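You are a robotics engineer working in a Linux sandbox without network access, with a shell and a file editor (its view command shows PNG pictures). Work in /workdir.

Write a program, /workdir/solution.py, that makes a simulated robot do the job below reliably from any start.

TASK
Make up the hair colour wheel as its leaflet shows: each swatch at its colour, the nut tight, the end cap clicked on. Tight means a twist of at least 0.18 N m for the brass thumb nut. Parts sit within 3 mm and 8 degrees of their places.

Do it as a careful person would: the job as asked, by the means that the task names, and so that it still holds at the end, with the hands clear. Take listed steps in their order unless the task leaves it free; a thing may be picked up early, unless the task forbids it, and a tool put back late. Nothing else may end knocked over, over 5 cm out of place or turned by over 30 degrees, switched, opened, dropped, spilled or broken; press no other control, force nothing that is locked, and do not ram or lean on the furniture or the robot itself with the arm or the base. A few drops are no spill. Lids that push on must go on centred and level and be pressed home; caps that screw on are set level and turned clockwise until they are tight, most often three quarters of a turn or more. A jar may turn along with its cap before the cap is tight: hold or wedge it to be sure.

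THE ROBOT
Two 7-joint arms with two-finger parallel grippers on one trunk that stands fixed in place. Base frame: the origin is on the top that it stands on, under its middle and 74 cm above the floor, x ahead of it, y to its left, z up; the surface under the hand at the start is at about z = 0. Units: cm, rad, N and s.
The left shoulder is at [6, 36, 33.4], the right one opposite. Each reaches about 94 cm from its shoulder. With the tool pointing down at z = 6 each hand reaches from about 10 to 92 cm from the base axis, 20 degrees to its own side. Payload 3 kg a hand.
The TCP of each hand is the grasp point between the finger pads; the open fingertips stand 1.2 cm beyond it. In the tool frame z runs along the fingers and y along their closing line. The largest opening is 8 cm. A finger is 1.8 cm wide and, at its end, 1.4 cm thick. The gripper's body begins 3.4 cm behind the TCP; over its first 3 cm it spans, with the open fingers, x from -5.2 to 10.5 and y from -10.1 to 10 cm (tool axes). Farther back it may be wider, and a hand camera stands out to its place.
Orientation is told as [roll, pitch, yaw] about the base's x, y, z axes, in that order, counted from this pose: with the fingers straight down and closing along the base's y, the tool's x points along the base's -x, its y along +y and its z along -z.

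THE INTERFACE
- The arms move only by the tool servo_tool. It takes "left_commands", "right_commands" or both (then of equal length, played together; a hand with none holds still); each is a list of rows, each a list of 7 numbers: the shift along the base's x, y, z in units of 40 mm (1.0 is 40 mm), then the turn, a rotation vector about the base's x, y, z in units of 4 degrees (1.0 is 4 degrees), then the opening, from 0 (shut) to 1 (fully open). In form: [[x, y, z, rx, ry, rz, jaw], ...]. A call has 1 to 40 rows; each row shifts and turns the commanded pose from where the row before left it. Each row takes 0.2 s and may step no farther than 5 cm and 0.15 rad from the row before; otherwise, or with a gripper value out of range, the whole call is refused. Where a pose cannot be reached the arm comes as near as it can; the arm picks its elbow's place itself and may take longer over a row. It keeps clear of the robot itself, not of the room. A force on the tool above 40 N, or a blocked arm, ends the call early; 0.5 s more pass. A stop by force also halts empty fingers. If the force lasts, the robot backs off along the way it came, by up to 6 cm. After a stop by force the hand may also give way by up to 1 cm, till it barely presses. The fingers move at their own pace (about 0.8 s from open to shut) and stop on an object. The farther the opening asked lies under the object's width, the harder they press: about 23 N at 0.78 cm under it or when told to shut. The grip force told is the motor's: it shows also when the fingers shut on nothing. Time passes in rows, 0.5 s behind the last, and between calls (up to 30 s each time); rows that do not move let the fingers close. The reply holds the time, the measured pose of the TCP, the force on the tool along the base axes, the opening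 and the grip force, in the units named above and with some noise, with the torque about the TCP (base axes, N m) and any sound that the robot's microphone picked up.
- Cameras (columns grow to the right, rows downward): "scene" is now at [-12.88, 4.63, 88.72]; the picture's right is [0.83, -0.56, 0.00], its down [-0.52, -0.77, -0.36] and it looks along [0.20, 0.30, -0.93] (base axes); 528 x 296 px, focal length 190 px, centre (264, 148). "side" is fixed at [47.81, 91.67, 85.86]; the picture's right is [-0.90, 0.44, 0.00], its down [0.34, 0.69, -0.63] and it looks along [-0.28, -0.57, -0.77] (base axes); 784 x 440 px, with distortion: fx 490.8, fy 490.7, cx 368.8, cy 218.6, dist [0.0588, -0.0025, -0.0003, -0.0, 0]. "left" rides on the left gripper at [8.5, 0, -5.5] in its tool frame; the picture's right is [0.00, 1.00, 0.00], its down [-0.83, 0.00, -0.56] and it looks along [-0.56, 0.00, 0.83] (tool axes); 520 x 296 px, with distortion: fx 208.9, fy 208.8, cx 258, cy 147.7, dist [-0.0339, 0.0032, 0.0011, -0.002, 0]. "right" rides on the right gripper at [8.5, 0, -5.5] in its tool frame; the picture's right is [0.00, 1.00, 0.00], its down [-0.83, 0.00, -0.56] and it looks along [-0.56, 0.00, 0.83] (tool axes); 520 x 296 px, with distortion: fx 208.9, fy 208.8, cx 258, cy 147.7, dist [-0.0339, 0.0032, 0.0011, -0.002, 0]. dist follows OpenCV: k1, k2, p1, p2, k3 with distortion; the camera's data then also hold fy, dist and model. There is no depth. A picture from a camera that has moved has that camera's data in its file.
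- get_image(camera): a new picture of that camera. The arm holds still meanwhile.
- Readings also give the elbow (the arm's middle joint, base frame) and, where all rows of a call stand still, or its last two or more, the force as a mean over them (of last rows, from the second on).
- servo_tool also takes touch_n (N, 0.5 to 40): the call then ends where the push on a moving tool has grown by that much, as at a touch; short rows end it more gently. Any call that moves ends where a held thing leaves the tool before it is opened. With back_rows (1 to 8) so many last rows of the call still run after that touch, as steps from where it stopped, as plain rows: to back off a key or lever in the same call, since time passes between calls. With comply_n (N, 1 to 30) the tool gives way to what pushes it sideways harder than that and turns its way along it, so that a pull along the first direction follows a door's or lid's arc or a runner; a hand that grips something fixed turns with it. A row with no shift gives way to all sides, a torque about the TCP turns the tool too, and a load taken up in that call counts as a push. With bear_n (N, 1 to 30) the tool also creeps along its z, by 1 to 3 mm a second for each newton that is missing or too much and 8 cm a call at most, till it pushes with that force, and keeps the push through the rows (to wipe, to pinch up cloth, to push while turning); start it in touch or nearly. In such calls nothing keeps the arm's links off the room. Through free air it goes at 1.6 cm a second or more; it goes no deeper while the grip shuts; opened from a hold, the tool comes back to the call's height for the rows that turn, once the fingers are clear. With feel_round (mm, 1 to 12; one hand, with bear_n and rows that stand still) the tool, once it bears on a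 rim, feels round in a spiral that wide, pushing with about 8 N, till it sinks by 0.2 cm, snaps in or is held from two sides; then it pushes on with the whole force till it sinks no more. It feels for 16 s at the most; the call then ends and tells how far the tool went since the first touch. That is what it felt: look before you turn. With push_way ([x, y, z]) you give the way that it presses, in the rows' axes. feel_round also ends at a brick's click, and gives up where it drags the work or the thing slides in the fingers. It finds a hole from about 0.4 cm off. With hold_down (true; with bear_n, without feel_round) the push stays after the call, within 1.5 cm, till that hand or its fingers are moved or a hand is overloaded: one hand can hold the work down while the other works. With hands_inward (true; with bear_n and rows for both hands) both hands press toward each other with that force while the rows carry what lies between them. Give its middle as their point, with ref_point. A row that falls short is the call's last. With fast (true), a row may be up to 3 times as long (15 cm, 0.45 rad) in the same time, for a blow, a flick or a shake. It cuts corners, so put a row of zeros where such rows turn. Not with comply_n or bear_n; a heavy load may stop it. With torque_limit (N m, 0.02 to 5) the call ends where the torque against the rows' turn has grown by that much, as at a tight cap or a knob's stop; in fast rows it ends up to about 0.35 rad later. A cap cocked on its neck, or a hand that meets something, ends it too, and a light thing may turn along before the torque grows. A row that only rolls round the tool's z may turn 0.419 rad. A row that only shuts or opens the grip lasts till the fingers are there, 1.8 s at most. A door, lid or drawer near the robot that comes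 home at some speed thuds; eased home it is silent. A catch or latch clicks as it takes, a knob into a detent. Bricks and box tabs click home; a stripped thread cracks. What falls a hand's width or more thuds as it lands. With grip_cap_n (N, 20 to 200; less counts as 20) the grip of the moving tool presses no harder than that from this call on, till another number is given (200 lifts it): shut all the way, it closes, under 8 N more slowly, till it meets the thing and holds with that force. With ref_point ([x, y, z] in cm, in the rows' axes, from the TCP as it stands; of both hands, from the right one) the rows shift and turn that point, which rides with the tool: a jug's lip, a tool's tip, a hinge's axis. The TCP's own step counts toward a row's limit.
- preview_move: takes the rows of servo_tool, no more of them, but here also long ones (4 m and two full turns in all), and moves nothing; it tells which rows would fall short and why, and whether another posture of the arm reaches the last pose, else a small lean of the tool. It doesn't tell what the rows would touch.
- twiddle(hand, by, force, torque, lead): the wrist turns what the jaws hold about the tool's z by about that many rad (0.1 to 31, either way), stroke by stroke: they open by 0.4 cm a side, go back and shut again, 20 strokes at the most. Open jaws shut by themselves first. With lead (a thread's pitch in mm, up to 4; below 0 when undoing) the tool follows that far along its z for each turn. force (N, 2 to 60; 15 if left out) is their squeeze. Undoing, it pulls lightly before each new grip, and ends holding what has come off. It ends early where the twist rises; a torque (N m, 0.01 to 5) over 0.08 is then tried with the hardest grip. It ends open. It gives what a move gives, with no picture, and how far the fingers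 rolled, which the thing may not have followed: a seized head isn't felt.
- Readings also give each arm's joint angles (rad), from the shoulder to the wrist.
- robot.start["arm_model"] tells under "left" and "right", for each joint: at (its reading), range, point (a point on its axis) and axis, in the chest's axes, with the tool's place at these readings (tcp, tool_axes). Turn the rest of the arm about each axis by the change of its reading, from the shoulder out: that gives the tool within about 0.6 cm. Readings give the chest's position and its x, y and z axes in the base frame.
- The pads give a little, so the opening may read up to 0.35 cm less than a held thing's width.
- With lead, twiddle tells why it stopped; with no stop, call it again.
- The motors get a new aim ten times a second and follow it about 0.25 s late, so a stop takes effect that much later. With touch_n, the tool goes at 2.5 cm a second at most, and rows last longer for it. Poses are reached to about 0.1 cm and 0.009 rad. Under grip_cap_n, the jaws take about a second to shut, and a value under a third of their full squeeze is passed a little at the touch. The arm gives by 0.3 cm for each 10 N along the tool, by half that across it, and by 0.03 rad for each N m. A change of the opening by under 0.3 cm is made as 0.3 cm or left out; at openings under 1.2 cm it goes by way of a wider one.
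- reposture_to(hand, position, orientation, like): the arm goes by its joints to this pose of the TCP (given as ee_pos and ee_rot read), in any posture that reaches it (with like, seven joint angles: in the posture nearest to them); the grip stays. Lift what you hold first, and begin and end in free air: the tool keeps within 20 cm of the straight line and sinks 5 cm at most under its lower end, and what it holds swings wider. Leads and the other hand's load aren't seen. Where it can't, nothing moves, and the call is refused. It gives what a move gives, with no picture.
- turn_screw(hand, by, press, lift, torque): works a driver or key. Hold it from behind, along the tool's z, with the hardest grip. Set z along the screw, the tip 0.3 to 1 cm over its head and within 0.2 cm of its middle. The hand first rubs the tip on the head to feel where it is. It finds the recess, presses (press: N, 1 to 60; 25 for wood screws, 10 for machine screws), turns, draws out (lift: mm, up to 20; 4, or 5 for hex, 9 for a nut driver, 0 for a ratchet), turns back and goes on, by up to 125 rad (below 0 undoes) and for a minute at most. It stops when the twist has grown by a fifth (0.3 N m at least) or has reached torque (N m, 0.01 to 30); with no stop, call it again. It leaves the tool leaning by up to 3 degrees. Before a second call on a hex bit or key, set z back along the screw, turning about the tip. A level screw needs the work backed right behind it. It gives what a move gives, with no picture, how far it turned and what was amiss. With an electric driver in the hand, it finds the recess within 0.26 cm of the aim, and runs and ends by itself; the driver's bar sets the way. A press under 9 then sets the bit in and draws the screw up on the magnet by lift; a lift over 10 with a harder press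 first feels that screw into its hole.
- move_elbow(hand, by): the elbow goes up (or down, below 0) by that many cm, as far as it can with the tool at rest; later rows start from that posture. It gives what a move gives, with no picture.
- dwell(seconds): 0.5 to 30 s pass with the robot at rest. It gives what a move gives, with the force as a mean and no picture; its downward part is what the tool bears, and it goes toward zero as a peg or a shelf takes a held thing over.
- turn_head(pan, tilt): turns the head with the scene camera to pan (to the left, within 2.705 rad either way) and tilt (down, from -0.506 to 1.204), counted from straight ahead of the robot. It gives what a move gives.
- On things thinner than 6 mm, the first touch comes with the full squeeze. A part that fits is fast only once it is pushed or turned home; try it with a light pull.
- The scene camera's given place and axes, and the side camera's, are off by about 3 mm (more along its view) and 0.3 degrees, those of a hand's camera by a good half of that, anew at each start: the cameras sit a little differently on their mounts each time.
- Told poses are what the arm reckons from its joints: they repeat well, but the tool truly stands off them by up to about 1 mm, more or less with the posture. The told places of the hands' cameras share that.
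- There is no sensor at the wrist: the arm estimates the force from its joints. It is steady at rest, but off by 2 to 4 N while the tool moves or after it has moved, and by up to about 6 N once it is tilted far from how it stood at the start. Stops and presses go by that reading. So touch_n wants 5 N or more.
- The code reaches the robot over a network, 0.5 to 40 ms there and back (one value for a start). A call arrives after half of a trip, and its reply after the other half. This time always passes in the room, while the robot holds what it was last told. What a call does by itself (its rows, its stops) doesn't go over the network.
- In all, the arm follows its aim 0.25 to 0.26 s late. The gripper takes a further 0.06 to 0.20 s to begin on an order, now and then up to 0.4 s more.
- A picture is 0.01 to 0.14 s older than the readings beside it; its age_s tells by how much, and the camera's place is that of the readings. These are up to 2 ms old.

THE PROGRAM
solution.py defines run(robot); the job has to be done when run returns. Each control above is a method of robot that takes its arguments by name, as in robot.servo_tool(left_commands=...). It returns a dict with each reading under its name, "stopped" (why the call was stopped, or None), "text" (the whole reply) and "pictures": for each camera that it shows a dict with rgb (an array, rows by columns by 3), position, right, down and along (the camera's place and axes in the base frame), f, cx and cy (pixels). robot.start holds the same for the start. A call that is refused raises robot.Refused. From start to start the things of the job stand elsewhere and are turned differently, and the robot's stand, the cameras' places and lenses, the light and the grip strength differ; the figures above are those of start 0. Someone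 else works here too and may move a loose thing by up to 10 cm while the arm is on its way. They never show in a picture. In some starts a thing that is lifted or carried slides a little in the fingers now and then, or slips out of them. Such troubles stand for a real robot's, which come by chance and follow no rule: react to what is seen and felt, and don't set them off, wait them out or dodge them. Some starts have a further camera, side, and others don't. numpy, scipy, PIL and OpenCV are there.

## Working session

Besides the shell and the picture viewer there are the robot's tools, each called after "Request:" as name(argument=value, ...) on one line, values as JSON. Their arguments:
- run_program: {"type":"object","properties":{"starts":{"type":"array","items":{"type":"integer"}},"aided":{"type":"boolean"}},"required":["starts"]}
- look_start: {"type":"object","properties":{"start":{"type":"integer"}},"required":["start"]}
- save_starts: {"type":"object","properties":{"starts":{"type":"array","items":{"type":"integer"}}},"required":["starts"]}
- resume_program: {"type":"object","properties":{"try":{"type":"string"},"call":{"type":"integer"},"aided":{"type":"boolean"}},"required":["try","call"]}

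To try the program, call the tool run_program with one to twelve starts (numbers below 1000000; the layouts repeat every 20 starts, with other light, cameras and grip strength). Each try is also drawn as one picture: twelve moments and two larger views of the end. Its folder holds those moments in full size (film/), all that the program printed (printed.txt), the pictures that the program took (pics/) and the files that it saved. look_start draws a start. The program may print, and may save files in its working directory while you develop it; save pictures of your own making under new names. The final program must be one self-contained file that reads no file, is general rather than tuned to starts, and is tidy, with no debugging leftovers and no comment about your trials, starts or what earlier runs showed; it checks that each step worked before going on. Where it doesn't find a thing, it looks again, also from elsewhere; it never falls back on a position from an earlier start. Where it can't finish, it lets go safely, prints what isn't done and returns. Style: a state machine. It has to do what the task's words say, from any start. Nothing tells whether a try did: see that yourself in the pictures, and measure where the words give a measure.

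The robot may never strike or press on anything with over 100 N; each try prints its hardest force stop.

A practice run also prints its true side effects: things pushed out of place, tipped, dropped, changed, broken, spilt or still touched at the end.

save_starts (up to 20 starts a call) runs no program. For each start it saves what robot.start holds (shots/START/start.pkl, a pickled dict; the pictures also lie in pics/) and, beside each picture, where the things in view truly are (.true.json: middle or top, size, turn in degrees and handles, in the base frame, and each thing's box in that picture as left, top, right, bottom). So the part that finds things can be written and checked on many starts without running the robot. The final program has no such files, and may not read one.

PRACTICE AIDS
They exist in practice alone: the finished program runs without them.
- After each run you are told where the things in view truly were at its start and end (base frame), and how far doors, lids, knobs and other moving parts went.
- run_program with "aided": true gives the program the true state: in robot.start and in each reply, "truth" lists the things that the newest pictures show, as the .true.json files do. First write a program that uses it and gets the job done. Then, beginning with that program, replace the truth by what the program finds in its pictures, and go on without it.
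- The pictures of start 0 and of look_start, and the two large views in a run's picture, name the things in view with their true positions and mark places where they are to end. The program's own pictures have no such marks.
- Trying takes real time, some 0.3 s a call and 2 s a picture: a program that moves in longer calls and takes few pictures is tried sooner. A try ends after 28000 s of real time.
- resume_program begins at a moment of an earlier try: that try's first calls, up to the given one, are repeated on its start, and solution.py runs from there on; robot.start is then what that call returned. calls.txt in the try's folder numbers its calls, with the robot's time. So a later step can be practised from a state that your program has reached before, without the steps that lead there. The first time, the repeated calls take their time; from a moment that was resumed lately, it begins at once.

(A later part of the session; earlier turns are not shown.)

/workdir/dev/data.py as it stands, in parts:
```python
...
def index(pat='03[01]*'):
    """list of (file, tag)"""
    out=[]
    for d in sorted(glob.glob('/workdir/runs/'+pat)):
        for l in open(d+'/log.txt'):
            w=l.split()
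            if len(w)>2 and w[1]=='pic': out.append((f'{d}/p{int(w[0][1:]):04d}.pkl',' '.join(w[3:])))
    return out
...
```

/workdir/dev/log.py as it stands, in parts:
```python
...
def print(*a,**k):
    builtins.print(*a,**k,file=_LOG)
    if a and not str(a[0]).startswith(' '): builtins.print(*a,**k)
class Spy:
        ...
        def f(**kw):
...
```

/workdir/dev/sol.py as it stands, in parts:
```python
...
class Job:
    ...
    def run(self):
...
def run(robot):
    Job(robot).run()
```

```bash
cd /workdir; cat src/10_motion.py
```

```text
# --------------------------------------------------------------------------------------
# Arm geometry
# --------------------------------------------------------------------------------------

HANDS = ("left", "right")
UP = np.array([0.0, 0.0, 1.0])
TOOL_DOWN = np.diag([-1.0, 1.0, -1.0])
MIRROR = np.array([1.0, -1.0, 1.0])         # the left arm moves as the right one's mirror image
CAMERA_MOUNT = np.array([8.5, 0.0, -5.5])
SHOULDER = np.array([6.0, -36.0, 33.4])
ELBOW_OFFSET, UPPER_ARM, FOREARM, WRIST_OFFSET, WRIST_TO_TCP = 8.25, 31.6, 38.4, 8.8, 20.7
JOINT_LOW = np.array([-2.862, -1.727, -2.862, 0.105, -2.862, -0.575, -3.647])
JOINT_HIGH = np.array([2.862, 1.727, 2.862, 3.036, 2.862, 3.124, 2.076])
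PARKED = np.array([-1.6, -0.35, 0.0, 2.2, 0.0, 1.3, -0.8])


def other(hand):
    return HANDS[1 - HANDS.index(hand)]


def wrap(angle):
    return (angle + np.pi) % (2 * np.pi) - np.pi


def heading(yaw):
    return np.array([np.cos(yaw), np.sin(yaw), 0.0])


def plane_turn(angle, i, j):
    """Rotation matrices that turn axis i toward axis j."""
    angle = np.asarray(angle, float)
    out = np.zeros(angle.shape + (3, 3))
    out[..., 3 - i - j, 3 - i - j] = 1
    out[..., i, i] = out[..., j, j] = np.cos(angle)
    out[..., j, i] = np.sin(angle)
    out[..., i, j] = -np.sin(angle)
    return out


def rot_y(angle):
    return plane_turn(angle, 2, 0)


def rot_z(angle):
    return plane_turn(angle, 0, 1)


def tool_axes(yaw, lean=0.0):
    """Fingers down, camera looking toward yaw; a positive lean lifts the camera over the TCP."""
    return rot_z(yaw) @ rot_y(lean) @ TOOL_DOWN


def link_frames(hand, q):
    """Origins (n, 7, 3) and axes (n, 7, 3, 3) of the links; the last link's frame is the tool's."""
    q = np.atleast_2d(q)
    axes, turned = [], np.eye(3)
    for joint in range(7):
        turned = turned @ (rot_y if joint % 2 else rot_z)(q[:, joint])
        axes.append(turned)
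    shoulder = np.broadcast_to(SHOULDER, (len(q), 3))
    elbow = shoulder + axes[2] @ np.array([ELBOW_OFFSET, 0, UPPER_ARM])
    wrist = elbow + axes[3] @ np.array([-ELBOW_OFFSET, 0, FOREARM])
    tcp = wrist + axes[5] @ np.array([-WRIST_OFFSET, 0, WRIST_TO_TCP])
    origins = np.stack([shoulder, shoulder, elbow, elbow, wrist, wrist, tcp], 1)
    axes = np.stack(axes, 1)
    if hand == "left":
        return origins * MIRROR, axes * np.outer(MIRROR, MIRROR)
    return origins, axes


def tool_pose(hand, q):
    origins, axes = link_frames(hand, q)
    return origins[0, -1], axes[0, -1]


def postures(hand, place, axes, count=130):
    """All joint angles that put the tool at a pose, sampled over the last joint."""
    if hand == "left":
        place, axes = place * MIRROR, axes * np.outer(MIRROR, MIRROR)
    q7 = np.linspace(JOINT_LOW[6], JOINT_HIGH[6], count)
    axes6 = axes @ rot_z(-q7)
    reach = place - WRIST_TO_TCP * axes[:, 2] + WRIST_OFFSET * axes6[:, :, 0] - SHOULDER
    upper, fore = np.hypot(ELBOW_OFFSET, UPPER_ARM), np.hypot(ELBOW_OFFSET, FOREARM)
    bend = ((reach ** 2).sum(1) - upper ** 2 - fore ** 2) / (2 * upper * fore)
    q4 = (np.arccos(np.clip(bend, -1, 1))
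          + np.arctan2(ELBOW_OFFSET, UPPER_ARM) + np.arctan2(ELBOW_OFFSET, FOREARM))
    reach4 = rot_y(-q4) @ np.array([ELBOW_OFFSET, 0, UPPER_ARM]) + [-ELBOW_OFFSET, 0, FOREARM]
    reach6 = np.einsum("nij,ni->nj", axes6, reach)
    swing = reach4[:, 2] / np.hypot(reach6[:, 0], reach6[:, 2])
    valid = (abs(bend) < 1) & (abs(swing) < 1)
    found = []
    for wrist_sign in (1, -1):
        q6 = np.arctan2(-reach6[:, 0], reach6[:, 2]) + wrist_sign * np.arccos(np.clip(swing, -1, 1))
        q6 = wrap(q6 - 1.5) + 1.5
        reach5 = np.einsum("nij,nj->ni", rot_y(q6), reach6)
        q5 = wrap(-np.arctan2(reach5[:, 1], reach5[:, 0]) + np.arctan2(reach4[:, 1], reach4[:, 0]))
        axes3 = axes6 @ rot_y(-q6) @ rot_z(-q5) @ rot_y(-q4)
        for sign in (1, -1):
            q1 = np.arctan2(sign * axes3[:, 1, 2], sign * axes3[:, 0, 2])
            q2 = sign * np.arccos(np.clip(axes3[:, 2, 2], -1, 1))
            q3 = np.arctan2(sign * axes3[:, 2, 1], -sign * axes3[:, 2, 0])
            found.append(np.stack([q1, q2, q3, q4, q5, q6, q7], 1)[valid])
    q = np.vstack(found)
    return q[((q > JOINT_LOW) & (q < JOINT_HIGH)).all(1)]


def follow(hand, q, place, axes):
    """Carries postures to a nearby pose with the least joint motion; also tells which arrive."""
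    q = np.array(q, float)
    for step in range(9):
        origins, links = link_frames(hand, q)
        shift = (place - origins[:, -1]) / 30
        turn = Rotation.from_matrix(axes @ links[:, -1].transpose(0, 2, 1)).as_rotvec()
        miss = np.hstack([shift, turn])
        size = np.linalg.norm(miss, axis=1, keepdims=True)
        if size.max() < 1e-3 or step == 8:
            break
        hinges = np.stack([links[:, j, :, 2 - j % 2] for j in range(7)], 1)
        if hand == "left":
            hinges = hinges * np.array([-1, 1, -1, 1, -1, 1, -1])[:, None]
        jacobian = np.concatenate([np.cross(hinges, origins[:, -1:] - origins) / 30, hinges], 2)
        normal = jacobian.transpose(0, 2, 1) @ jacobian + 1e-4 * np.eye(6)
        miss *= np.minimum(1, 0.15 / (size + 1e-9))
        q += (jacobian @ np.linalg.solve(normal, miss[..., None]))[..., 0]
    return q, size[:, 0] < 3e-3


# --------------------------------------------------------------------------------------
# Keeping clear: the robot as spheres (link, x, y, z, radius), the room as simple solids
# --------------------------------------------------------------------------------------

def beads(link, start, end, radius, count=2):
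    return [(link, *point, radius) for point in np.linspace(start, end, count)]


BODY = np.array(
    beads(0, (0, 0, -17), (0, -2, -8), 6.3) + beads(0, (0, -1, 0), (0, -7.5, 0), 6.0)
    + beads(1, (0, 3, 0), (0, 7.5, 0), 6.0) + beads(1, (0, 3, 7), (0, 0, 17), 5.9, 3)
    + beads(2, (-8.2, 0, -11), (-7, 1, -6), 5.6) + beads(2, (0, 2, 0), (0, 6, 0), 5.5)
    + beads(3, (0, -2, 0), (0, -6, 0), 5.8) + beads(3, (-7, -1, 6), (-8.2, 0, 11), 5.6)
    + beads(4, (0, 0, -22), (0, 3, -18), 5.5) + beads(4, (0, 6, -13), (0, 8, -6), 3.9)
    + beads(4, (0, 4.5, 0), (0, 8, 0), 4.8) + beads(5, (0, 0, 0), (-4, 0, 0), 5.4)
    + beads(5, (-8.8, 0, -3.5), (-8.8, 0, 1), 4.6) + beads(6, (0, 0, -15.5), (0, 0, -12.5), 4.8)
    + beads(6, (0, -6.5, -12.5), (0, 6.5, -12.5), 2.2) + beads(6, (0, -7.8, -9), (0, 7.8, -9), 2.6, 5)
    + beads(6, (0, -8, -5.6), (0, 8, -5.6), 2.2, 6) + beads(6, (-4.1, 0, -5.7), (-4.1, 0, -7.5), 1.6)
    + beads(6, (5, 0, -8), (5, 0, -8), 1.2, 1) + beads(6, (9.2, 0, -6.3), (9.2, 0, -6.3), 1.9, 1)
    + beads(6, (0, -3, -2), (0, 3, -2), 1.2) + beads(6, (0, -2, 0), (0, 2, 0), 1.0))
LINK, RADIUS = BODY[:, 0].astype(int), BODY[:, 4]
MOVING, HAND_LINK = LINK >= 2, LINK == 6
HULL = np.array([(x, y, -3.4) for x in (-1.9, 1.9) for y in np.linspace(-10, 10, 11)]
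                + [(x, y, z) for x, z in ((-5.2, -4.5), (10.6, -4.7)) for y in (-2, 0, 2)])
FIXED = np.array(
    [bead for y in (35.3, -35.3) for bead in
     beads(0, (6, y, 0), (6, y, 6), 10.0) + beads(0, (6, y, 12), (6, y, 12), 9.4, 1)
     + beads(0, (-3, y - 1, 3), (-3, y + 1, 3), 9.5)]
    + beads(0, (0, 0, 1), (0, 0, 5), 6.2) + beads(0, (0, 0, 10), (-10, 0, 11), 4.6, 4)
    + beads(0, (-0.5, 0, 14), (-11, 0, 78), 3.6, 14) + beads(0, (-11, 0, 88), (-11, 0, 88), 11, 1))[:, 1:]
NEAR, FAR = np.nonzero((LINK[:, None] <= 1) & (LINK >= 4) | (LINK[:, None] == 2) & (LINK >= 5))
LOAD = np.array([[0, 0, 0.5], [4, 0, 0.5], [-4, 0, 0.5], [0, 4, 0.5], [0, -4, 0.5]])
LEAFLET_WIDTH, LEAFLET_HEIGHT, LEAFLET_LEAN = 42.0, 26.5, np.radians(30)
WORK_SPAN = 57.0    # the kit lies within this distance of the wheel; beyond it are other people's things


def body_spheres(hand, q):
    origins, axes = link_frames(hand, q)
    offsets = BODY[:, 1:4] * (MIRROR if hand == "left" else 1)
    centres = origins[:, LINK] + np.einsum("nkij,kj->nki", axes[:, LINK], offsets)
    return centres, origins[:, -1], axes[:, -1]


def sphere_gaps(centres, radii, others, other_radii):
    """For each posture, the least gap between its spheres and some standing spheres."""
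    gaps = cdist(centres.reshape(-1, 3), others) - other_radii
    return (gaps.min(1).reshape(centres.shape[:2]) - radii).min(1)


def strain(q, slack):
    """Ranks postures: roomy ones with the shoulder and the wrist at ease come out lowest."""
    twist = abs(q[:, [0, 1, 2, 4]]) @ [0.1, 0.3, 0.15, 0.4]
    return twist + 0.5 * np.maximum(3.5 - slack, 0) + 2.5 * np.maximum(1.5 - slack, 0)


class Room:
    """What the arms must keep clear of, as far as it is known."""

    def __init__(self):
        self.leaflet = None     # the middle of its front edge, heading toward its back
        self.post = None
        self.dead_ends = []     # (hand, place, axes) that the tool turned out not to get to
        self.rng = np.random.default_rng(0)

    def unseen_gap(self, points):
        """The gap to what may stand where the table has not been looked over."""
        x, y, z = np.moveaxis(points, -1, 0)
        gap = np.minimum(np.maximum(z - LEAFLET_HEIGHT, 40 - x), z - 12)
        return gap if self.leaflet is None else np.maximum(gap, WORK_SPAN - abs(y - self.post[1]))

    def leaflet_gap(self, points):
        if self.leaflet is None:
            return self.unseen_gap(points)
        local = (points - self.leaflet.place) @ rot_z(self.leaflet.yaw)
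        face = np.maximum(local[..., 2] * np.sin(LEAFLET_LEAN) - local[..., 0] * np.cos(LEAFLET_LEAN),
                          local[..., 2] - LEAFLET_HEIGHT)
        side = abs(local[..., 1]) - LEAFLET_WIDTH / 2
        return np.hypot(np.maximum(face, 0), np.maximum(side, 0)) + np.minimum(np.maximum(face, side), 0)

    def margins(self, hand, q, other_q, travelling=False):
        """By how many cm each posture (columns) keeps each margin (rows); below zero it does not."""
        q = np.atleast_2d(q)
        centres, tcp, axes = body_spheres(hand, q)
        moving, radii = centres[:, MOVING], RADIUS[MOVING]
        x, y, z = np.moveaxis(moving, -1, 0)
        gaps = [
            (np.linalg.norm(centres[:, NEAR] - centres[:, FAR], axis=2)
             - RADIUS[NEAR] - RADIUS[FAR]).min(1) - 2.1,
            sphere_gaps(moving, radii, FIXED[:, :3], FIXED[:, 3]),
            sphere_gaps(moving, radii, body_spheres(other(hand), other_q)[0][0], RADIUS) - 2.2,
            (self.leaflet_gap(moving) - radii - 0.7).min(1) / (3.5 if travelling else 1.3),
            (z - radii)[:, ~HAND_LINK[MOVING]].min(1) - 4,
            4 * ((tcp[:, 2:] + axes[:, 2] @ HULL.T).min(1) - 0.3),
            (np.min([72 - x, x + 50, 88 - z], 0) - radii).min(1),
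            (np.maximum(abs(y), x + 4) - radii).min(1),     # never round behind the trunk
            25 * np.minimum(q - JOINT_LOW, JOINT_HIGH - q).min(1),
        ]
        if travelling:
            load = tcp[:, None] + np.einsum("nij,kj->nki", axes, LOAD)
            lowest = np.concatenate([load - 1.5 * UP, moving - radii[:, None] * UP], 1)
            gaps += [lowest[..., 2].min(1) - 2.5, self.leaflet_gap(load).min(1) - 1.5,
                     (self.unseen_gap(moving) - radii).min(1) / 2.5,
                     sphere_gaps(load, -1.0, FIXED[:, :3], FIXED[:, 3]), -8 * axes[:, 2, 2]]
            if self.post is not None:
                aside = np.linalg.norm(lowest[..., :2] - self.post[:2], axis=2)
                gaps += [np.maximum(aside - 6, lowest[..., 2] - 7.5).min(1),
                         np.maximum(aside - 13, lowest[..., 2] - 3.8).min(1)]
        return np.array(gaps)

    def slack(self, hand, q, other_q, travelling=False):
        return self.margins(hand, q, other_q, travelling).min(0)

    def stances(self, hand, path, other_q):
        """Postures at the first of two poses from which the tool gets to the second, with their slack."""
        found = [(np.zeros((0, 7)), np.zeros(0))]
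        if any(hand == tried and np.linalg.norm(path[1][0] - place) < 1 and np.linalg.norm(path[1][1] - axes) < 0.2
               for tried, place, axes in self.dead_ends):
            return found[0]
        for first in (1, 0):
            q = postures(hand, *path[first])
            slack = self.slack(hand, q, other_q) if len(q) else np.zeros(0)
            q, slack = q[slack > 0], slack[slack > 0]
            if not len(q):
                break
            moved, arrived = follow(hand, q, *path[1 - first])
            slack = np.minimum(slack, self.slack(hand, moved, other_q))
            usable = arrived & (abs(moved - q).max(1) < 0.9) & (slack > 0)
            found.append(((moved if first else q)[usable], slack[usable]))
            if (slack[usable] > 1.5).any():
                break
        return tuple(np.concatenate(column) for column in zip(*found))

    def route(self, hand, start, goal, other_q):
        """Joint-space waypoints from start to goal, joined by clear straight moves, or None."""
        ends = np.array([start, goal])
        at_ends = np.minimum(self.margins(hand, ends, other_q, True) - 0.2, 0.1)

        def clear(a, b):
            """The margins grow from what the ends leave to 2 cm away from them."""
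            steps = np.linspace(a, b, int(abs(b - a).max() / 0.04) + 2)
            away = abs(steps[:, None] - ends).max(2)
            needed = np.minimum(2.0, (at_ends[:, None] + 2.0 * away).min(2))
            return all((self.margins(hand, steps[k::4], other_q, True) > needed[:, k::4]).all()
                       for k in (2, 0, 1, 3) if k < len(steps))

        if clear(start, goal):
            return [goal]
        middle = ends.mean(0)
        for spread in (0.2, 0.4, 0.7):
            vias = middle + self.rng.normal(0, spread, (300, 7))
            vias = vias[self.slack(hand, vias, other_q, True) > 2.5]
            length = np.linalg.norm(vias - start, axis=1) + np.linalg.norm(vias - goal, axis=1)
            origins, axes = link_frames(hand, vias)
            lofty = 4 * axes[:, -1, 2, 2] + 0.06 * origins[:, -1, 2]
            for via in vias[np.argsort(length + lofty)[:25]]:
                if clear(start, via) and clear(via, goal):
                    return [via, goal]
        return self.grow_route(ends, clear)

    def grow_route(self, ends, clear):
        """Grows a random tree from either end till they meet, then cuts the corners."""
        trees = [[[ends[0]]], [[ends[1]]]]

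        def extend(tree, target, stride):
            branch = min(tree, key=lambda path: np.linalg.norm(path[-1] - target))
            step = target - branch[-1]
            node = branch[-1] + step * min(1, stride / (np.linalg.norm(step) + 1e-9))
            if not clear(branch[-1], node):
                return None
            tree.append(branch + [node])
            return node

        for attempt in range(1200):
            side = attempt % 2
            target = ends[0] + (ends[1] - ends[0]) * self.rng.random() + self.rng.normal(0, 1, 7)
            node = extend(trees[side], target, self.rng.uniform(0.3, 1.2))
            if node is None:
                continue
            if extend(trees[1 - side], node, 99) is not None:
                path, short = trees[0][-1] + trees[1][-1][::-1][1:], [0]
                while short[-1] < len(path) - 1:
                    short.append(next(k for k in range(len(path) - 1, short[-1], -1)
                                      if k == short[-1] + 1 or clear(path[short[-1]], path[k])))
                return [path[k] for k in short[1:]]
            extend(trees[1 - side], node, 0.6)
        return None


# --------------------------------------------------------------------------------------
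# Driving the arms
# --------------------------------------------------------------------------------------

class Setback(Exception):
    """A step did not go as meant; the state machine decides what to try next."""


class Impasse(Setback):
    """A setback after which there is nothing left to try."""


class Arms:
    """The robot's calls in cm and rotation matrices, with the newest readings."""

    def __init__(self, robot, room):
        self.robot, self.room = robot, room
        self.reading, self.sounds = robot.start, ""
        self.jaw = {hand: self.gap(hand) for hand in HANDS}

    def call(self, control, **arguments):
        try:
            self.reading = getattr(self.robot, control)(**arguments)
        except self.robot.Refused as refusal:
            raise Setback(f"{control} was refused: {refusal}") from None
        self.sounds += "".join(line for line in self.reading["text"].splitlines() if line.startswith("heard"))
        return self.reading

    def place(self, hand):
        return np.array(self.reading[f"{hand}_ee_pos"], float)

    def axes(self, hand):
        return Rotation.from_euler("xyz", self.reading[f"{hand}_ee_rot"]).as_matrix() @ TOOL_DOWN

    def joints(self, hand):
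        return np.array(self.reading[f"{hand}_joint angles"], float)

    def gap(self, hand):
        return float(self.reading[f"{hand}_finger_gap"])

    def force(self, hand):
        return np.array(self.reading[f"{hand}_force"], float)

    def rows(self, hand, shift, turn=(0, 0, 0), stride=2.0):
        count = int(np.ceil(max(np.linalg.norm(shift) / stride, np.linalg.norm(turn) / 0.12, 1e-6)))
        count = min(count, 40)
        row = np.concatenate([np.divide(shift, 4 * count), np.degrees(turn) / (4 * count),
                              [np.clip(self.jaw[hand] / 8, 0, 1)]])
        return {f"{hand}_commands": [row.tolist()] * count}

    def rows_to(self, hand, place, axes=None, stride=2.0):
        turn = np.zeros(3) if axes is None else Rotation.from_matrix(axes @ self.axes(hand).T).as_rotvec()
        return self.rows(hand, place - self.place(hand), turn, stride)

    def can_slide(self, hand, place, axes=None):
        reply = self.robot.preview_move(**self.rows_to(hand, place, axes, 1.0))
        return "fall short" not in reply["text"]

    def slide(self, hand, place, axes=None, stride=2.0, **options):
        """Moves the tool along a straight line; tells whether it ran without a stop."""
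        return not self.call("servo_tool", **self.rows_to(hand, place, axes, stride), **options)["stopped"]

    def move(self, hand, place, axes=None):
        """Like slide, but goes on after a stop: the tool has to get there."""
        for _ in range(3):
            self.slide(hand, place, axes)
            if np.linalg.norm(self.place(hand) - place) < 0.6:
                return
        raise Setback(f"the {hand} hand is held up")

    def set_jaw(self, hand, width):
        self.jaw[hand] = width
        if not self.slide(hand, self.place(hand)):
            self.slide(hand, self.place(hand))

    def feel(self, hand, **options):
        """Bears down where the tool stands."""
        rows = {key: value * 8 for key, value in self.rows(hand, np.zeros(3)).items()}
        self.call("servo_tool", **rows, **options)

    def travel(self, hand, goal):
        """Takes the arm through free air to a posture; tells whether there was a way."""
        start = self.joints(hand)
        route = self.room.route(hand, start, goal, self.joints(other(hand)))
        for waypoint in route or ():
            self.swing(hand, start, waypoint)
            start = waypoint
        return route is not None

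    def swing(self, hand, start, goal):
        """One straight joint move, in pieces where the tool would stray or the move is refused."""
        path = link_frames(hand, np.linspace(start, goal, 21))[0][:, -1]
        stray = np.linalg.norm(path - np.linspace(path[0], path[-1], 21), axis=1).max()
        place, axes = tool_pose(hand, goal)
        direct = stray < 14 and path[:, 2].min() > path[[0, -1], 2].min() - 3
        if not (direct and self.reposture(hand, place, axes, goal)):
            if abs(goal - start).max() > 0.25:
                self.swing(hand, start, (start + goal) / 2)
                self.swing(hand, (start + goal) / 2, goal)
                return
            self.slide(hand, place, axes)
        if self.reading["stopped"] or np.linalg.norm(self.place(hand) - place) > 1.5:
            raise Setback(f"the {hand} arm was stopped on its way: {self.reading['stopped']}")

    def reposture(self, hand, place, axes, like):
        angles = Rotation.from_matrix(axes @ TOOL_DOWN).as_euler("xyz")
        try:
            self.call("reposture_to", hand=hand, position=place.tolist(),
                      orientation=angles.tolist(), like=like.tolist())
        except Setback:
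            return False
        return True

    def park(self, hand):
        if np.linalg.norm(self.place(hand) - tool_pose(hand, PARKED)[0]) > 3 and not self.travel(hand, PARKED):
            raise Setback(f"there is no clear way back for the {hand} arm")

    def go(self, hand, poses):
        """Brings the tool to the first pose, in a posture from which the second can be reached."""
        q, slack = self.room.stances(hand, poses, self.joints(other(hand)))
        rank = strain(q, slack) + 0.25 * np.linalg.norm(q - self.joints(hand), axis=1)
        for _ in range(3):
            if not np.isfinite(rank).any():
                break
            goal = q[np.argmin(rank)]
            if self.travel(hand, goal):
                return
            rank[abs(q - goal).max(1) < 0.7] = np.inf
        self.room.dead_ends.append((hand, *poses[-1]))
        raise Setback(f"there is no clear way for the {hand} arm")
```

```bash
cd /workdir; cat src/30_plan.py; cat dev/vis.py dev/data.py dev/wh.py dev/tile.py dev/cam.py dev/c.sh dev/show.sh
```

```text
# --------------------------------------------------------------------------------------
# Choosing grasps
# --------------------------------------------------------------------------------------

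FINGER_REACH, FINGER_WIDTH, FINGER_THICKNESS, PALM = 1.2, 1.8, 1.4, 3.4
WHEEL_SHIFT = 3.3
ALL_YAWS = np.radians(np.arange(0, 360, 20))
# Headings and leans of the tool at which the hand clears the post as it sets a swatch in.
POCKET_HOLDS = np.radians([(180, 0), (180, -10), (180, -18), (0, 0), (0, 10), (0, 20), (0, 30),
                           (0, -10), (0, -18)])


def from_pedestal(place):
    """How far a place is from the nearer pedestal's axis, and in which direction."""
    x, y = place[0] - SHOULDER[0], place[1] - np.copysign(SHOULDER[1], place[1])
    return np.hypot(x, y), np.arctan2(y, x)


def post_path(wheel_place, axes):
    return [(wheel_place + height * UP, axes) for height in (POST_TOP + 1.6, POST_TOP - 1.0)]


class Grasp(NamedTuple):
    hand: str
    turn: float         # the tool's heading, counted from the held part's
    lean: float = 0.0
    skew: float = 0.0   # by how much the closing fingers turn a swatch
    deep: bool = False  # too low on the part to fit it; good for moving it on the table
    drags: bool = False  # the shut fingers only press on its top

    def tool(self, part, pose):
        """The tool's place and axes when the held part stands at a pose."""
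        foot = part.height if self.drags else 0.25 if self.deep and part != DISC else part.grip_foot
        height = foot + FINGER_REACH * np.cos(self.lean) + FINGER_WIDTH / 2 * abs(np.sin(self.lean))
        ahead = 0.4 if part.is_swatch and not self.deep else 0.0
        shy = (0.7 if self.drags else 0.9) * np.sin(self.lean) * heading(self.turn)
        return pose.carry([ahead, 0, height] + shy), tool_axes(pose.yaw + self.turn, self.lean)

    def table_path(self, part, pose, skewed=True):
        """Hover and hold for taking a part off the table or, not skewed, for setting it down."""
        place, axes = self.tool(part, Pose(pose.place, pose.yaw + self.skew * skewed))
        rise = 1.5 * UP - (1.5 if self.drags else 2.5) * axes[:, 2] if self.deep else -6.0 * axes[:, 2]
        return [(place + (6.0 * UP if pose.on_wheel else rise), axes), (place, axes)]

    def wheel_path(self, part, pose):
        """Hover and hold for fitting a part."""
        place, axes = self.tool(part, pose)
        drop = max(POST_TOP + 0.3 - PALM - place[2], 0) if part == SLEEVE else 0.0
        return [(place + max(POST_TOP + 0.8 - part.seat, 2.5) * UP, axes), (place + drop * UP, axes)]

    def opening(self, part, pose):
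        if self.drags:
            return 0.0
        span = FINGER_WIDTH / np.cos(self.lean)
        play = 0.65 if pose.on_wheel else 1.2
        return min(part.width / np.cos(self.skew) + span * abs(np.tan(self.skew)) + play, 8.0)


class Plan(NamedTuple):
    grasp: Grasp
    spin: float = 0.0       # the heading at which a round part goes on the post
    stage: Pose = None      # if given, the part is only moved to this spot, to be taken anew


class Planner:
    """Finds a grasp that fits a part, or else one that brings it to a better spot."""

    def __init__(self, room, scene):
        self.room, self.scene = room, scene

    def cost(self, hand, path):
        """How cramped and strained the arm is along a path; infinite if it cannot follow it."""
        q, slack = self.room.stances(hand, path, PARKED)
        return strain(q, slack).min() if len(q) else np.inf

    def hand_room(self, part, pose, grasp):
        """The least gap between the open hand and the other things on the table."""
        place, axes = grasp.table_path(part, pose)[-1]
        inner = grasp.opening(part, pose) / 2
        fingers = [(x, side * y, z) for x in (-FINGER_WIDTH / 2, FINGER_WIDTH / 2) for side in (-1, 1)
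                   for y in (inner, inner + FINGER_THICKNESS) for z in (-1.0, 0.0, FINGER_REACH)]
        points = place + np.vstack([fingers, HULL]) @ axes.T
        if (cdist(points[:len(fingers)], FIXED[:, :3]) - FIXED[:, 3]).min() < 0.3:
            return -np.inf
        clutter = self.scene.clutter(part)
        beside = cdist(points[:, :2], clutter[:, :2]) - clutter[:, 3]
        return np.maximum(beside, points[:, 2:] - clutter[:, 2]).min()

    def pick_cost(self, part, pose, grasp):
        crowding = max((0.0 if pose.on_wheel else 0.5) - self.hand_room(part, pose, grasp), 0)
        if crowding > 1.0:
            return np.inf
        return (self.cost(grasp.hand, grasp.table_path(part, pose)) + 8 * crowding
                + 2 * abs(grasp.lean) + 3 * grasp.skew ** 2)

    def fittings(self, part, wheel):
        """The ways of holding a part in which it can be fitted: (cost, grasps, spin)."""
        home = part.home(wheel)
        found = []
        for hand in HANDS:
            if part.is_swatch:
                for turn, lean in POCKET_HOLDS:
                    grasp = Grasp(hand, turn, lean)
                    found.append((self.cost(hand, grasp.wheel_path(part, home)), [grasp], 0.0))
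            else:
                cost, yaw = min((self.cost(hand, Grasp(hand, yaw).wheel_path(part, home)), yaw)
                                for yaw in ALL_YAWS)
                found.append((cost, [Grasp(hand, turn) for turn in ALL_YAWS], yaw))
        return sorted((entry for entry in found if np.isfinite(entry[0])), key=lambda entry: entry[0])

    def worst_fitting(self, parts, wheel):
        """The cost of the most cramped one of some parts' fittings."""
        return max(min((cost for cost, _, _ in self.fittings(part, wheel)), default=np.inf) for part in parts)

    def roomier_spot(self, origin):
        """A spot for the wheel, near its first one, at which the arms have more room; or None."""
        wheel = self.scene.wheel
        _, outward = from_pedestal(origin)
        parts = np.vstack([part.footprint(pose) for part, pose in self.scene.loose.items()])
        best = (self.worst_fitting(self.scene.loose, wheel) - 0.5, None)
        for way in np.radians([0, -25, 25, -50, 50]):
            spot = origin + WHEEL_SHIFT * heading(outward + way)
            room = min((np.linalg.norm(parts[:, :2] - spot[:2], axis=1) - parts[:, 3]).min(),
                       self.room.leaflet_gap(spot) / np.cos(LEAFLET_LEAN))
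            if room > WHEEL_RADIUS + 0.5:
                cost = self.worst_fitting(self.scene.loose, Pose(spot, wheel.yaw))
                best = min(best, (cost, spot), key=lambda option: option[0])
        return best[1]

    def post_grip(self):
        """The hand and the tool's axes with which to take the wheel by its post."""
        place = self.scene.wheel.place
        options = [(self.cost(hand, post_path(place, tool_axes(yaw))), hand, yaw)
                   for hand in HANDS for yaw in ALL_YAWS]
        _, hand, yaw = min(options)
        return hand, tool_axes(yaw)

    def direct(self, part, pose, fittings, busy_hand):
        options = [(cost + self.pick_cost(part, pose, grasp) + 0.7 * (grasp.hand != busy_hand),
                    Plan(grasp, yaw - grasp.turn))
                   for cost, grasps, yaw in fittings for grasp in grasps]
        return min(options, key=lambda option: option[0], default=(np.inf, None))

    def fetching_grasps(self, part, pose):
        leans = np.radians([0, 15, 25, 35, 45, 51, -15, -23, -30])
        if part.is_swatch:
            skews = np.radians([0] if pose.on_wheel else [0, -20, 20, -38, 38])
            grasps = [Grasp(hand, turn, lean, skew, not pose.on_wheel) for hand in HANDS
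                      for turn in (0, np.pi) for lean in leans for skew in skews]
        else:
            grasps = [Grasp(hand, turn, lean, 0.0, True)
                      for hand in HANDS for turn in ALL_YAWS for lean in leans]
        options = [(self.pick_cost(part, pose, grasp), grasp) for grasp in grasps]
        return sorted(option for option in options if np.isfinite(option[0]))

    def free_spots(self, part, near):
        """Spots on the table with room for a part at any heading and for the fingers round it."""
        wheel = self.scene.wheel.place
        spots = np.array([(x, y, 0.0) for x in np.arange(20, 62, 3.0)
                          for y in wheel[1] + np.arange(-48, 49, 3.0)])
        clutter = self.scene.clutter(part)
        room = (cdist(spots[:, :2], clutter[:, :2]) - clutter[:, 3]).min(1)
        room = np.minimum(room, self.room.leaflet_gap(spots) - 2)
        pedestals = from_pedestal(spots.T)[0]
        cost = np.linalg.norm(spots - near, axis=1) + 3 * np.maximum(30 - pedestals, 0)
        usable = room > (6.0 if part.is_swatch or part == DISC else 4.5)
        return spots[usable][np.argsort(cost[usable])]

    def staging(self, part, grasp, fittings, near):
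        """A spot at which a held part can be set down and then be taken for fitting."""
        best = (np.inf, None)
        for tried, spot in enumerate(self.free_spots(part, near)[:90:3]):
            round_cost = None if part.is_swatch else self.direct(part, Pose(spot), fittings, grasp.hand)[0]
            for yaw in ALL_YAWS[::2]:
                pose = Pose(spot, yaw)
                cost = self.cost(grasp.hand, grasp.table_path(part, pose, skewed=False))
                if cost < best[0]:
                    cost += min(round_cost or self.direct(part, pose, fittings[:3], grasp.hand)[0], 50)
                    best = min(best, (cost, pose), key=lambda option: option[0])
            if best[0] < (fittings[0][0] if fittings else 50) + 3 + 0.5 * tried:
                break
        return best[1]

    def dragging(self, part, pose):
        """A short drag that brings a part out from under the pedestal next to it: (cost, plan)."""
        _, outward = from_pedestal(pose.place)
        grasps = [Grasp(hand, outward + np.radians(turn) - pose.yaw, lean, 0.0, True, True) for hand in HANDS
                  for turn in range(-40, 41, 10) for lean in np.radians([40, 46, 52, 57])]
        stages = [Pose(pose.place + length * heading(outward + np.radians(way)), pose.yaw + np.radians(turn))
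                  for length in (2.5, 4.0, 5.5) for way in range(-60, 61, 20) for turn in (-25, 0, 25)]
        clutter = self.scene.clutter(part)
        options = [(np.inf, None)]
        for cost, grasp in sorted((self.pick_cost(part, pose, grasp), grasp) for grasp in grasps)[:4]:
            for stage in stages if np.isfinite(cost) else ():
                halfway = Pose((pose.place + stage.place) / 2, (pose.yaw + stage.yaw) / 2)
                body = np.vstack([part.footprint(halfway), part.footprint(stage)])
                room = min((cdist(body[:, :2], clutter[:, :2]) - clutter[:, 3] - body[:, 3:]).min() - 0.5,
                           self.hand_room(part, halfway, grasp), self.hand_room(part, stage, grasp))
                radius, direction = from_pedestal(stage.place)
                gain = radius - 13 + 2 * abs(np.cos(stage.yaw - direction))
                if room > -1:
                    reach = self.cost(grasp.hand, [grasp.tool(part, pose), grasp.tool(part, stage)])
                    options.append((cost + reach + 8 * max(0.3 - room, 0) - gain, Plan(grasp, stage=stage)))
        return min(options, key=lambda option: option[0])

    def plan(self, part, busy_hand):
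        pose = self.scene.loose[part]
        fittings = self.fittings(part, self.scene.wheel)
        if not fittings:
            raise Setback("neither arm reaches its place on the wheel")
        may_drag = part.is_swatch and from_pedestal(pose.place)[0] < 15
        askew = part.is_swatch and pose.on_wheel    # it has to lie flat on the table before it is fitted
        cost, plan = (np.inf, None) if askew else self.direct(part, pose, fittings, busy_hand)
        if cost < fittings[0][0] + 5:
            return plan
        for fetch_cost, grasp in self.fetching_grasps(part, pose)[:3]:
            if cost < fittings[0][0] + fetch_cost + 2.5 or fetch_cost > 7 and may_drag:
                break
            stage = self.staging(part, grasp, fittings, (pose.place + self.scene.wheel.place) / 2)
            if stage is not None:
                return Plan(grasp, stage=stage)
        if not np.isfinite(cost):
            cost, plan = self.dragging(part, pose)
        if not np.isfinite(cost):
            raise Setback("neither arm reaches it")
        return plan
from sol import *
from data import index,load
def pic(f):
    c,r=load(f);h=r['hand'];R=Rotation.from_euler('xyz',r[h+'_ee_rot']).as_matrix()@TOOL_DOWN
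    P=Picture(c,np.array(r[h+'_ee_pos']),R,r[h+'_finger_gap']);P.r=r;P.hand=h;P.f=f;P.T={t['name']:t for t in r.get('truth') or []};return P
def crop(P,edges,sc=5,pad=10,col=(0,255,0),centre=None,half=None):
    u=P.project(edges);ok=(u[...,0]>-999).all(1);u=u[ok]
    if centre is None: lo=np.maximum(u.reshape(-1,2).min(0)-pad,0).astype(int);hi=(u.reshape(-1,2).max(0)+pad).astype(int)
    else: c=P.project(centre).astype(int);lo=np.maximum(c-half,0);hi=lo+2*half
    im=cv2.resize(P.data['rgb'][lo[1]:hi[1],lo[0]:hi[0],::-1],None,fx=sc,fy=sc,interpolation=cv2.INTER_CUBIC)
    for a,b in ((u-lo+.5)*sc-.5).round().astype(int): cv2.line(im,tuple(a),tuple(b),col,1)
    return im
import pickle,os
_M=pickle.load(open('mounts.pkl','rb')) if os.path.exists('mounts.pkl') else {}
def cal(f):
    P=pic(f);k=(f.split('/')[-2],P.hand)
    if k not in _M:
        L=[pic(g) for g,t in index(k[0]) if t=='view' or t.startswith(('hover','check'))];L=[Q for Q in L if Q.hand==P.hand][:9]
        E=np.array([Q.mount_error() for Q in L]);_M[k]=np.median(E,0);pickle.dump(_M,open('mounts.pkl','wb'))
        if abs(E-_M[k]).max()>.12: print('mount outlier',k,(E-_M[k])[abs(E-_M[k]).max(1)>.12].round(2))
    P.origin=P.origin+P.axes@_M[k];P.hide_fingers();return P
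def tname(n): return {'sleeve':'spacer sleeve','disc':'clamp disc','nut':'brass thumb nut','cap':'pink end cap'}.get(n,n+' hair swatch')
def tpose(part,t):
    a=np.radians(t['yaw']+90);p=np.array([*t['centre'][:2],t['foot_top_z'][0]])
    return Pose(p-2.2*heading(a),a) if part.is_swatch else Pose(p)
def twheel(P):
    W=P.T['colour wheel base'];return Pose(np.array([*W['centre'][:2],0]),np.radians(W['yaw']+90))
BY={p.name:p for p in PARTS}
np.set_printoptions(precision=3,suppress=True,linewidth=200)
import glob,pickle,os,numpy as np
def index(pat='03[01]*'):
    """list of (file, tag)"""
    out=[]
    for d in sorted(glob.glob('/workdir/runs/'+pat)):
        for l in open(d+'/log.txt'):
            w=l.split()
            if len(w)>2 and w[1]=='pic': out.append((f'{d}/p{int(w[0][1:]):04d}.pkl',' '.join(w[3:])))
    return out
def load(f): return pickle.load(open(f,'rb'))
from vis import *
from cam import H,V
I=index();L=[cal(f) for f,t in I if t.startswith('check')][::2];L=[P for P in L if 'colour wheel base' in P.T]
def model(p):
    ri,ro,ha,R=p;E=[]
    for k in range(10):
        a=k*POCKET_STEP;i,o=(arc(r,1.6,a-ha,a+ha,4) for r in (ri,ro))
        E+=[chain(np.vstack([i,o[::-1],i[:1]]))]
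    return np.vstack(E)
p=np.array([11.6,12.6,np.radians(16),12.8])
def sc(P,E,c,s): return P.contrast(placed(E,c)+c[:,3,None,None,None]*UP,s)
X=[np.r_[twheel(P).place[:2],twheel(P).yaw,0] for P in L];X0=np.array(X)
for it in range(2):
    X=[climb(lambda c,s:sc(P,model(p),c,s),x,(.08,.08,.008,.08),(2,1.5,1,1)) for P,x in zip(L,X)]
    for j,st in enumerate((.02,.02,.002)):
        c=[p+np.eye(4)[j]*d*st for d in range(-5,6)];p=c[np.argmax([sum(sc(P,model(q),x[None],1)[0] for P,x in zip(L,X)) for q in c])]
    print(p,np.degrees(p[2]))
D=np.array(X)-X0;K=[(P.f.split('/')[-2],P.hand) for P in L]
for k in sorted(set(K)):
    m=[x==k for x in K];Q=[P for P,x in zip(L,m) if x];print(k,sum(m),D[m].mean(0),D[m].std(0),np.mean([P.data['position']-P.place-P.axes@CAMERA_MOUNT for P in Q],0))
import sys,pickle,cv2,numpy as np
# tile.py out scale cols flip files...
out,sc,cols,flip=sys.argv[1],float(sys.argv[2]),int(sys.argv[3]),int(sys.argv[4])
ims=[]
for f in sys.argv[5:]:
    im=pickle.load(open(f,'rb'))[0]['rgb'][:,:,::-1] if f.endswith('pkl') else cv2.imread(f)
    if flip: im=im[::-1,::-1]
    im=cv2.resize(im,None,fx=sc,fy=sc,interpolation=cv2.INTER_CUBIC if sc>=1 else cv2.INTER_AREA)
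    if ims: im=cv2.resize(im,ims[0].shape[1::-1])
    cv2.putText(im,f.split('/')[-1],(4,14),0,.45,(0,255,255),1)
    ims.append(im)
while len(ims)%cols: ims.append(ims[0]*0)
cv2.imwrite(out,np.vstack([np.hstack(ims[i:i+cols]) for i in range(0,len(ims),cols)]))
import numpy as np,cv2,pickle
def load(f): return pickle.load(open(f,'rb'))
def proj(c,P):
    d=np.asarray(P,float)-c['position'];z=d@c['along'];x=d@c['right']/z;y=d@c['down']/z
    k1,k2,p1,p2,k3=c.get('dist',np.zeros(5));r=x*x+y*y;g=1+r*(k1+r*(k2+r*k3))
    u=(x*g+2*p1*x*y+p2*(r+2*x*x))*c['f']+c['cx'];v=(y*g+p1*(r+2*y*y)+2*p2*x*y)*c.get('fy',c['f'])+c['cy']
    bad=(z<=0)|(r>4)
    return np.stack([np.where(bad,-999,u),np.where(bad,-999,v)],-1)
def ortho(c,o,u,v,ur,vr,res,grid=1,label=True):
    a=np.arange(ur[0],ur[1],res);b=np.arange(vr[1],vr[0],-res)
    P=np.array(o,float)+a[None,:,None]*np.array(u,float)+b[:,None,None]*np.array(v,float)
    m=proj(c,P).astype(np.float32)
    im=cv2.remap(np.ascontiguousarray(c['rgb'][:,:,::-1]),m[...,0],m[...,1],cv2.INTER_CUBIC)
    if grid:
        for x in np.arange(np.ceil(ur[0]/grid)*grid,ur[1],grid):
            i=int(round((x-ur[0])/res))
            for y in np.arange(np.ceil(vr[0]/grid)*grid,vr[1],grid):
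                j=int(round((vr[1]-y)/res)); cv2.drawMarker(im,(i,j),(0,255,0),cv2.MARKER_CROSS,4)
            cv2.putText(im,f'{x:g}',(i-4,len(b)-3),0,.35,(0,255,255))
        for y in np.arange(np.ceil(vr[0]/grid)*grid,vr[1],grid):
            cv2.putText(im,f'{y:g}',(0,int((vr[1]-y)/res)+4),0,.35,(0,255,255))
    return im
def H(*i):
    h=max(x.shape[0] for x in i);return np.hstack([np.pad(x,((0,h-x.shape[0]),(0,0),(0,0))) for x in i])
def V(*i):
    w=max(x.shape[1] for x in i);return np.vstack([np.pad(x,((0,0),(0,w-x.shape[1]),(0,0))) for x in i])
#!/bin/bash
sed 's/ T\[[^]]*\]//; s/; the commanded pose.*//; s/the force on the tool changed by as much as was asked/TOUCH/; s/ (left hand)//; s/ (right hand)//; s/stopped in row/row/; s/{.touch_n.: 7.0}/tn/; s/np.float64//g; s/the force on the tool passed its limit at/LIMIT/' | { if [ -z "$1" ]; then sed 's/ q\[[^]]*\]//'; else cat; fi; } | cut -c1-${2:-200}
#!/bin/bash
# show.sh rundir  : compact log
sed 's/ q\[[^]]*\]//; s/ T\[[^]]*\]//; s/; the commanded pose.*//; s/the force on the tool changed by as much as was asked/TOUCH/; s/ (left hand)//; s/ (right hand)//; s/stopped in row/row/; s/{.touch_n.: 7.0}/tn/' $1/log.txt | grep -v "moved .* \(hair\|spacer\|clamp\)"
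```

```bash
cd /workdir/dev; python3 - <<'E'
from data import index
I=index('031_start1')
print([ (f.split('/')[-1],t) for f,t in I][:16])
v=[f for f,t in I if t=='view'][:5]
import subprocess
I2=index('030_start4');v2=[f for f,t in I2 if t=='view'][:5]
subprocess.run(['python3','tile.py','a.png','1.4','2','0']+v[1:4]+v2[1:4])
E
```

```text
[('p0006.pkl', 'view'), ('p0008.pkl', 'view'), ('p0011.pkl', 'view'), ('p0014.pkl', 'view'), ('p0019.pkl', 'view'), ('p0024.pkl', 'hover sleeve'), ('p0040.pkl', 'wheel sleeve'), ('p0046.pkl', 'check sleeve'), ('p0055.pkl', 'hover black'), ('p0073.pkl', 'hover black'), ('p0081.pkl', 'wheel black'), ('p0099.pkl', 'check black'), ('p0102.pkl', 'view'), ('p0105.pkl', 'hover black'), ('p0115.pkl', 'view'), ('p0118.pkl', 'hover black')]
```

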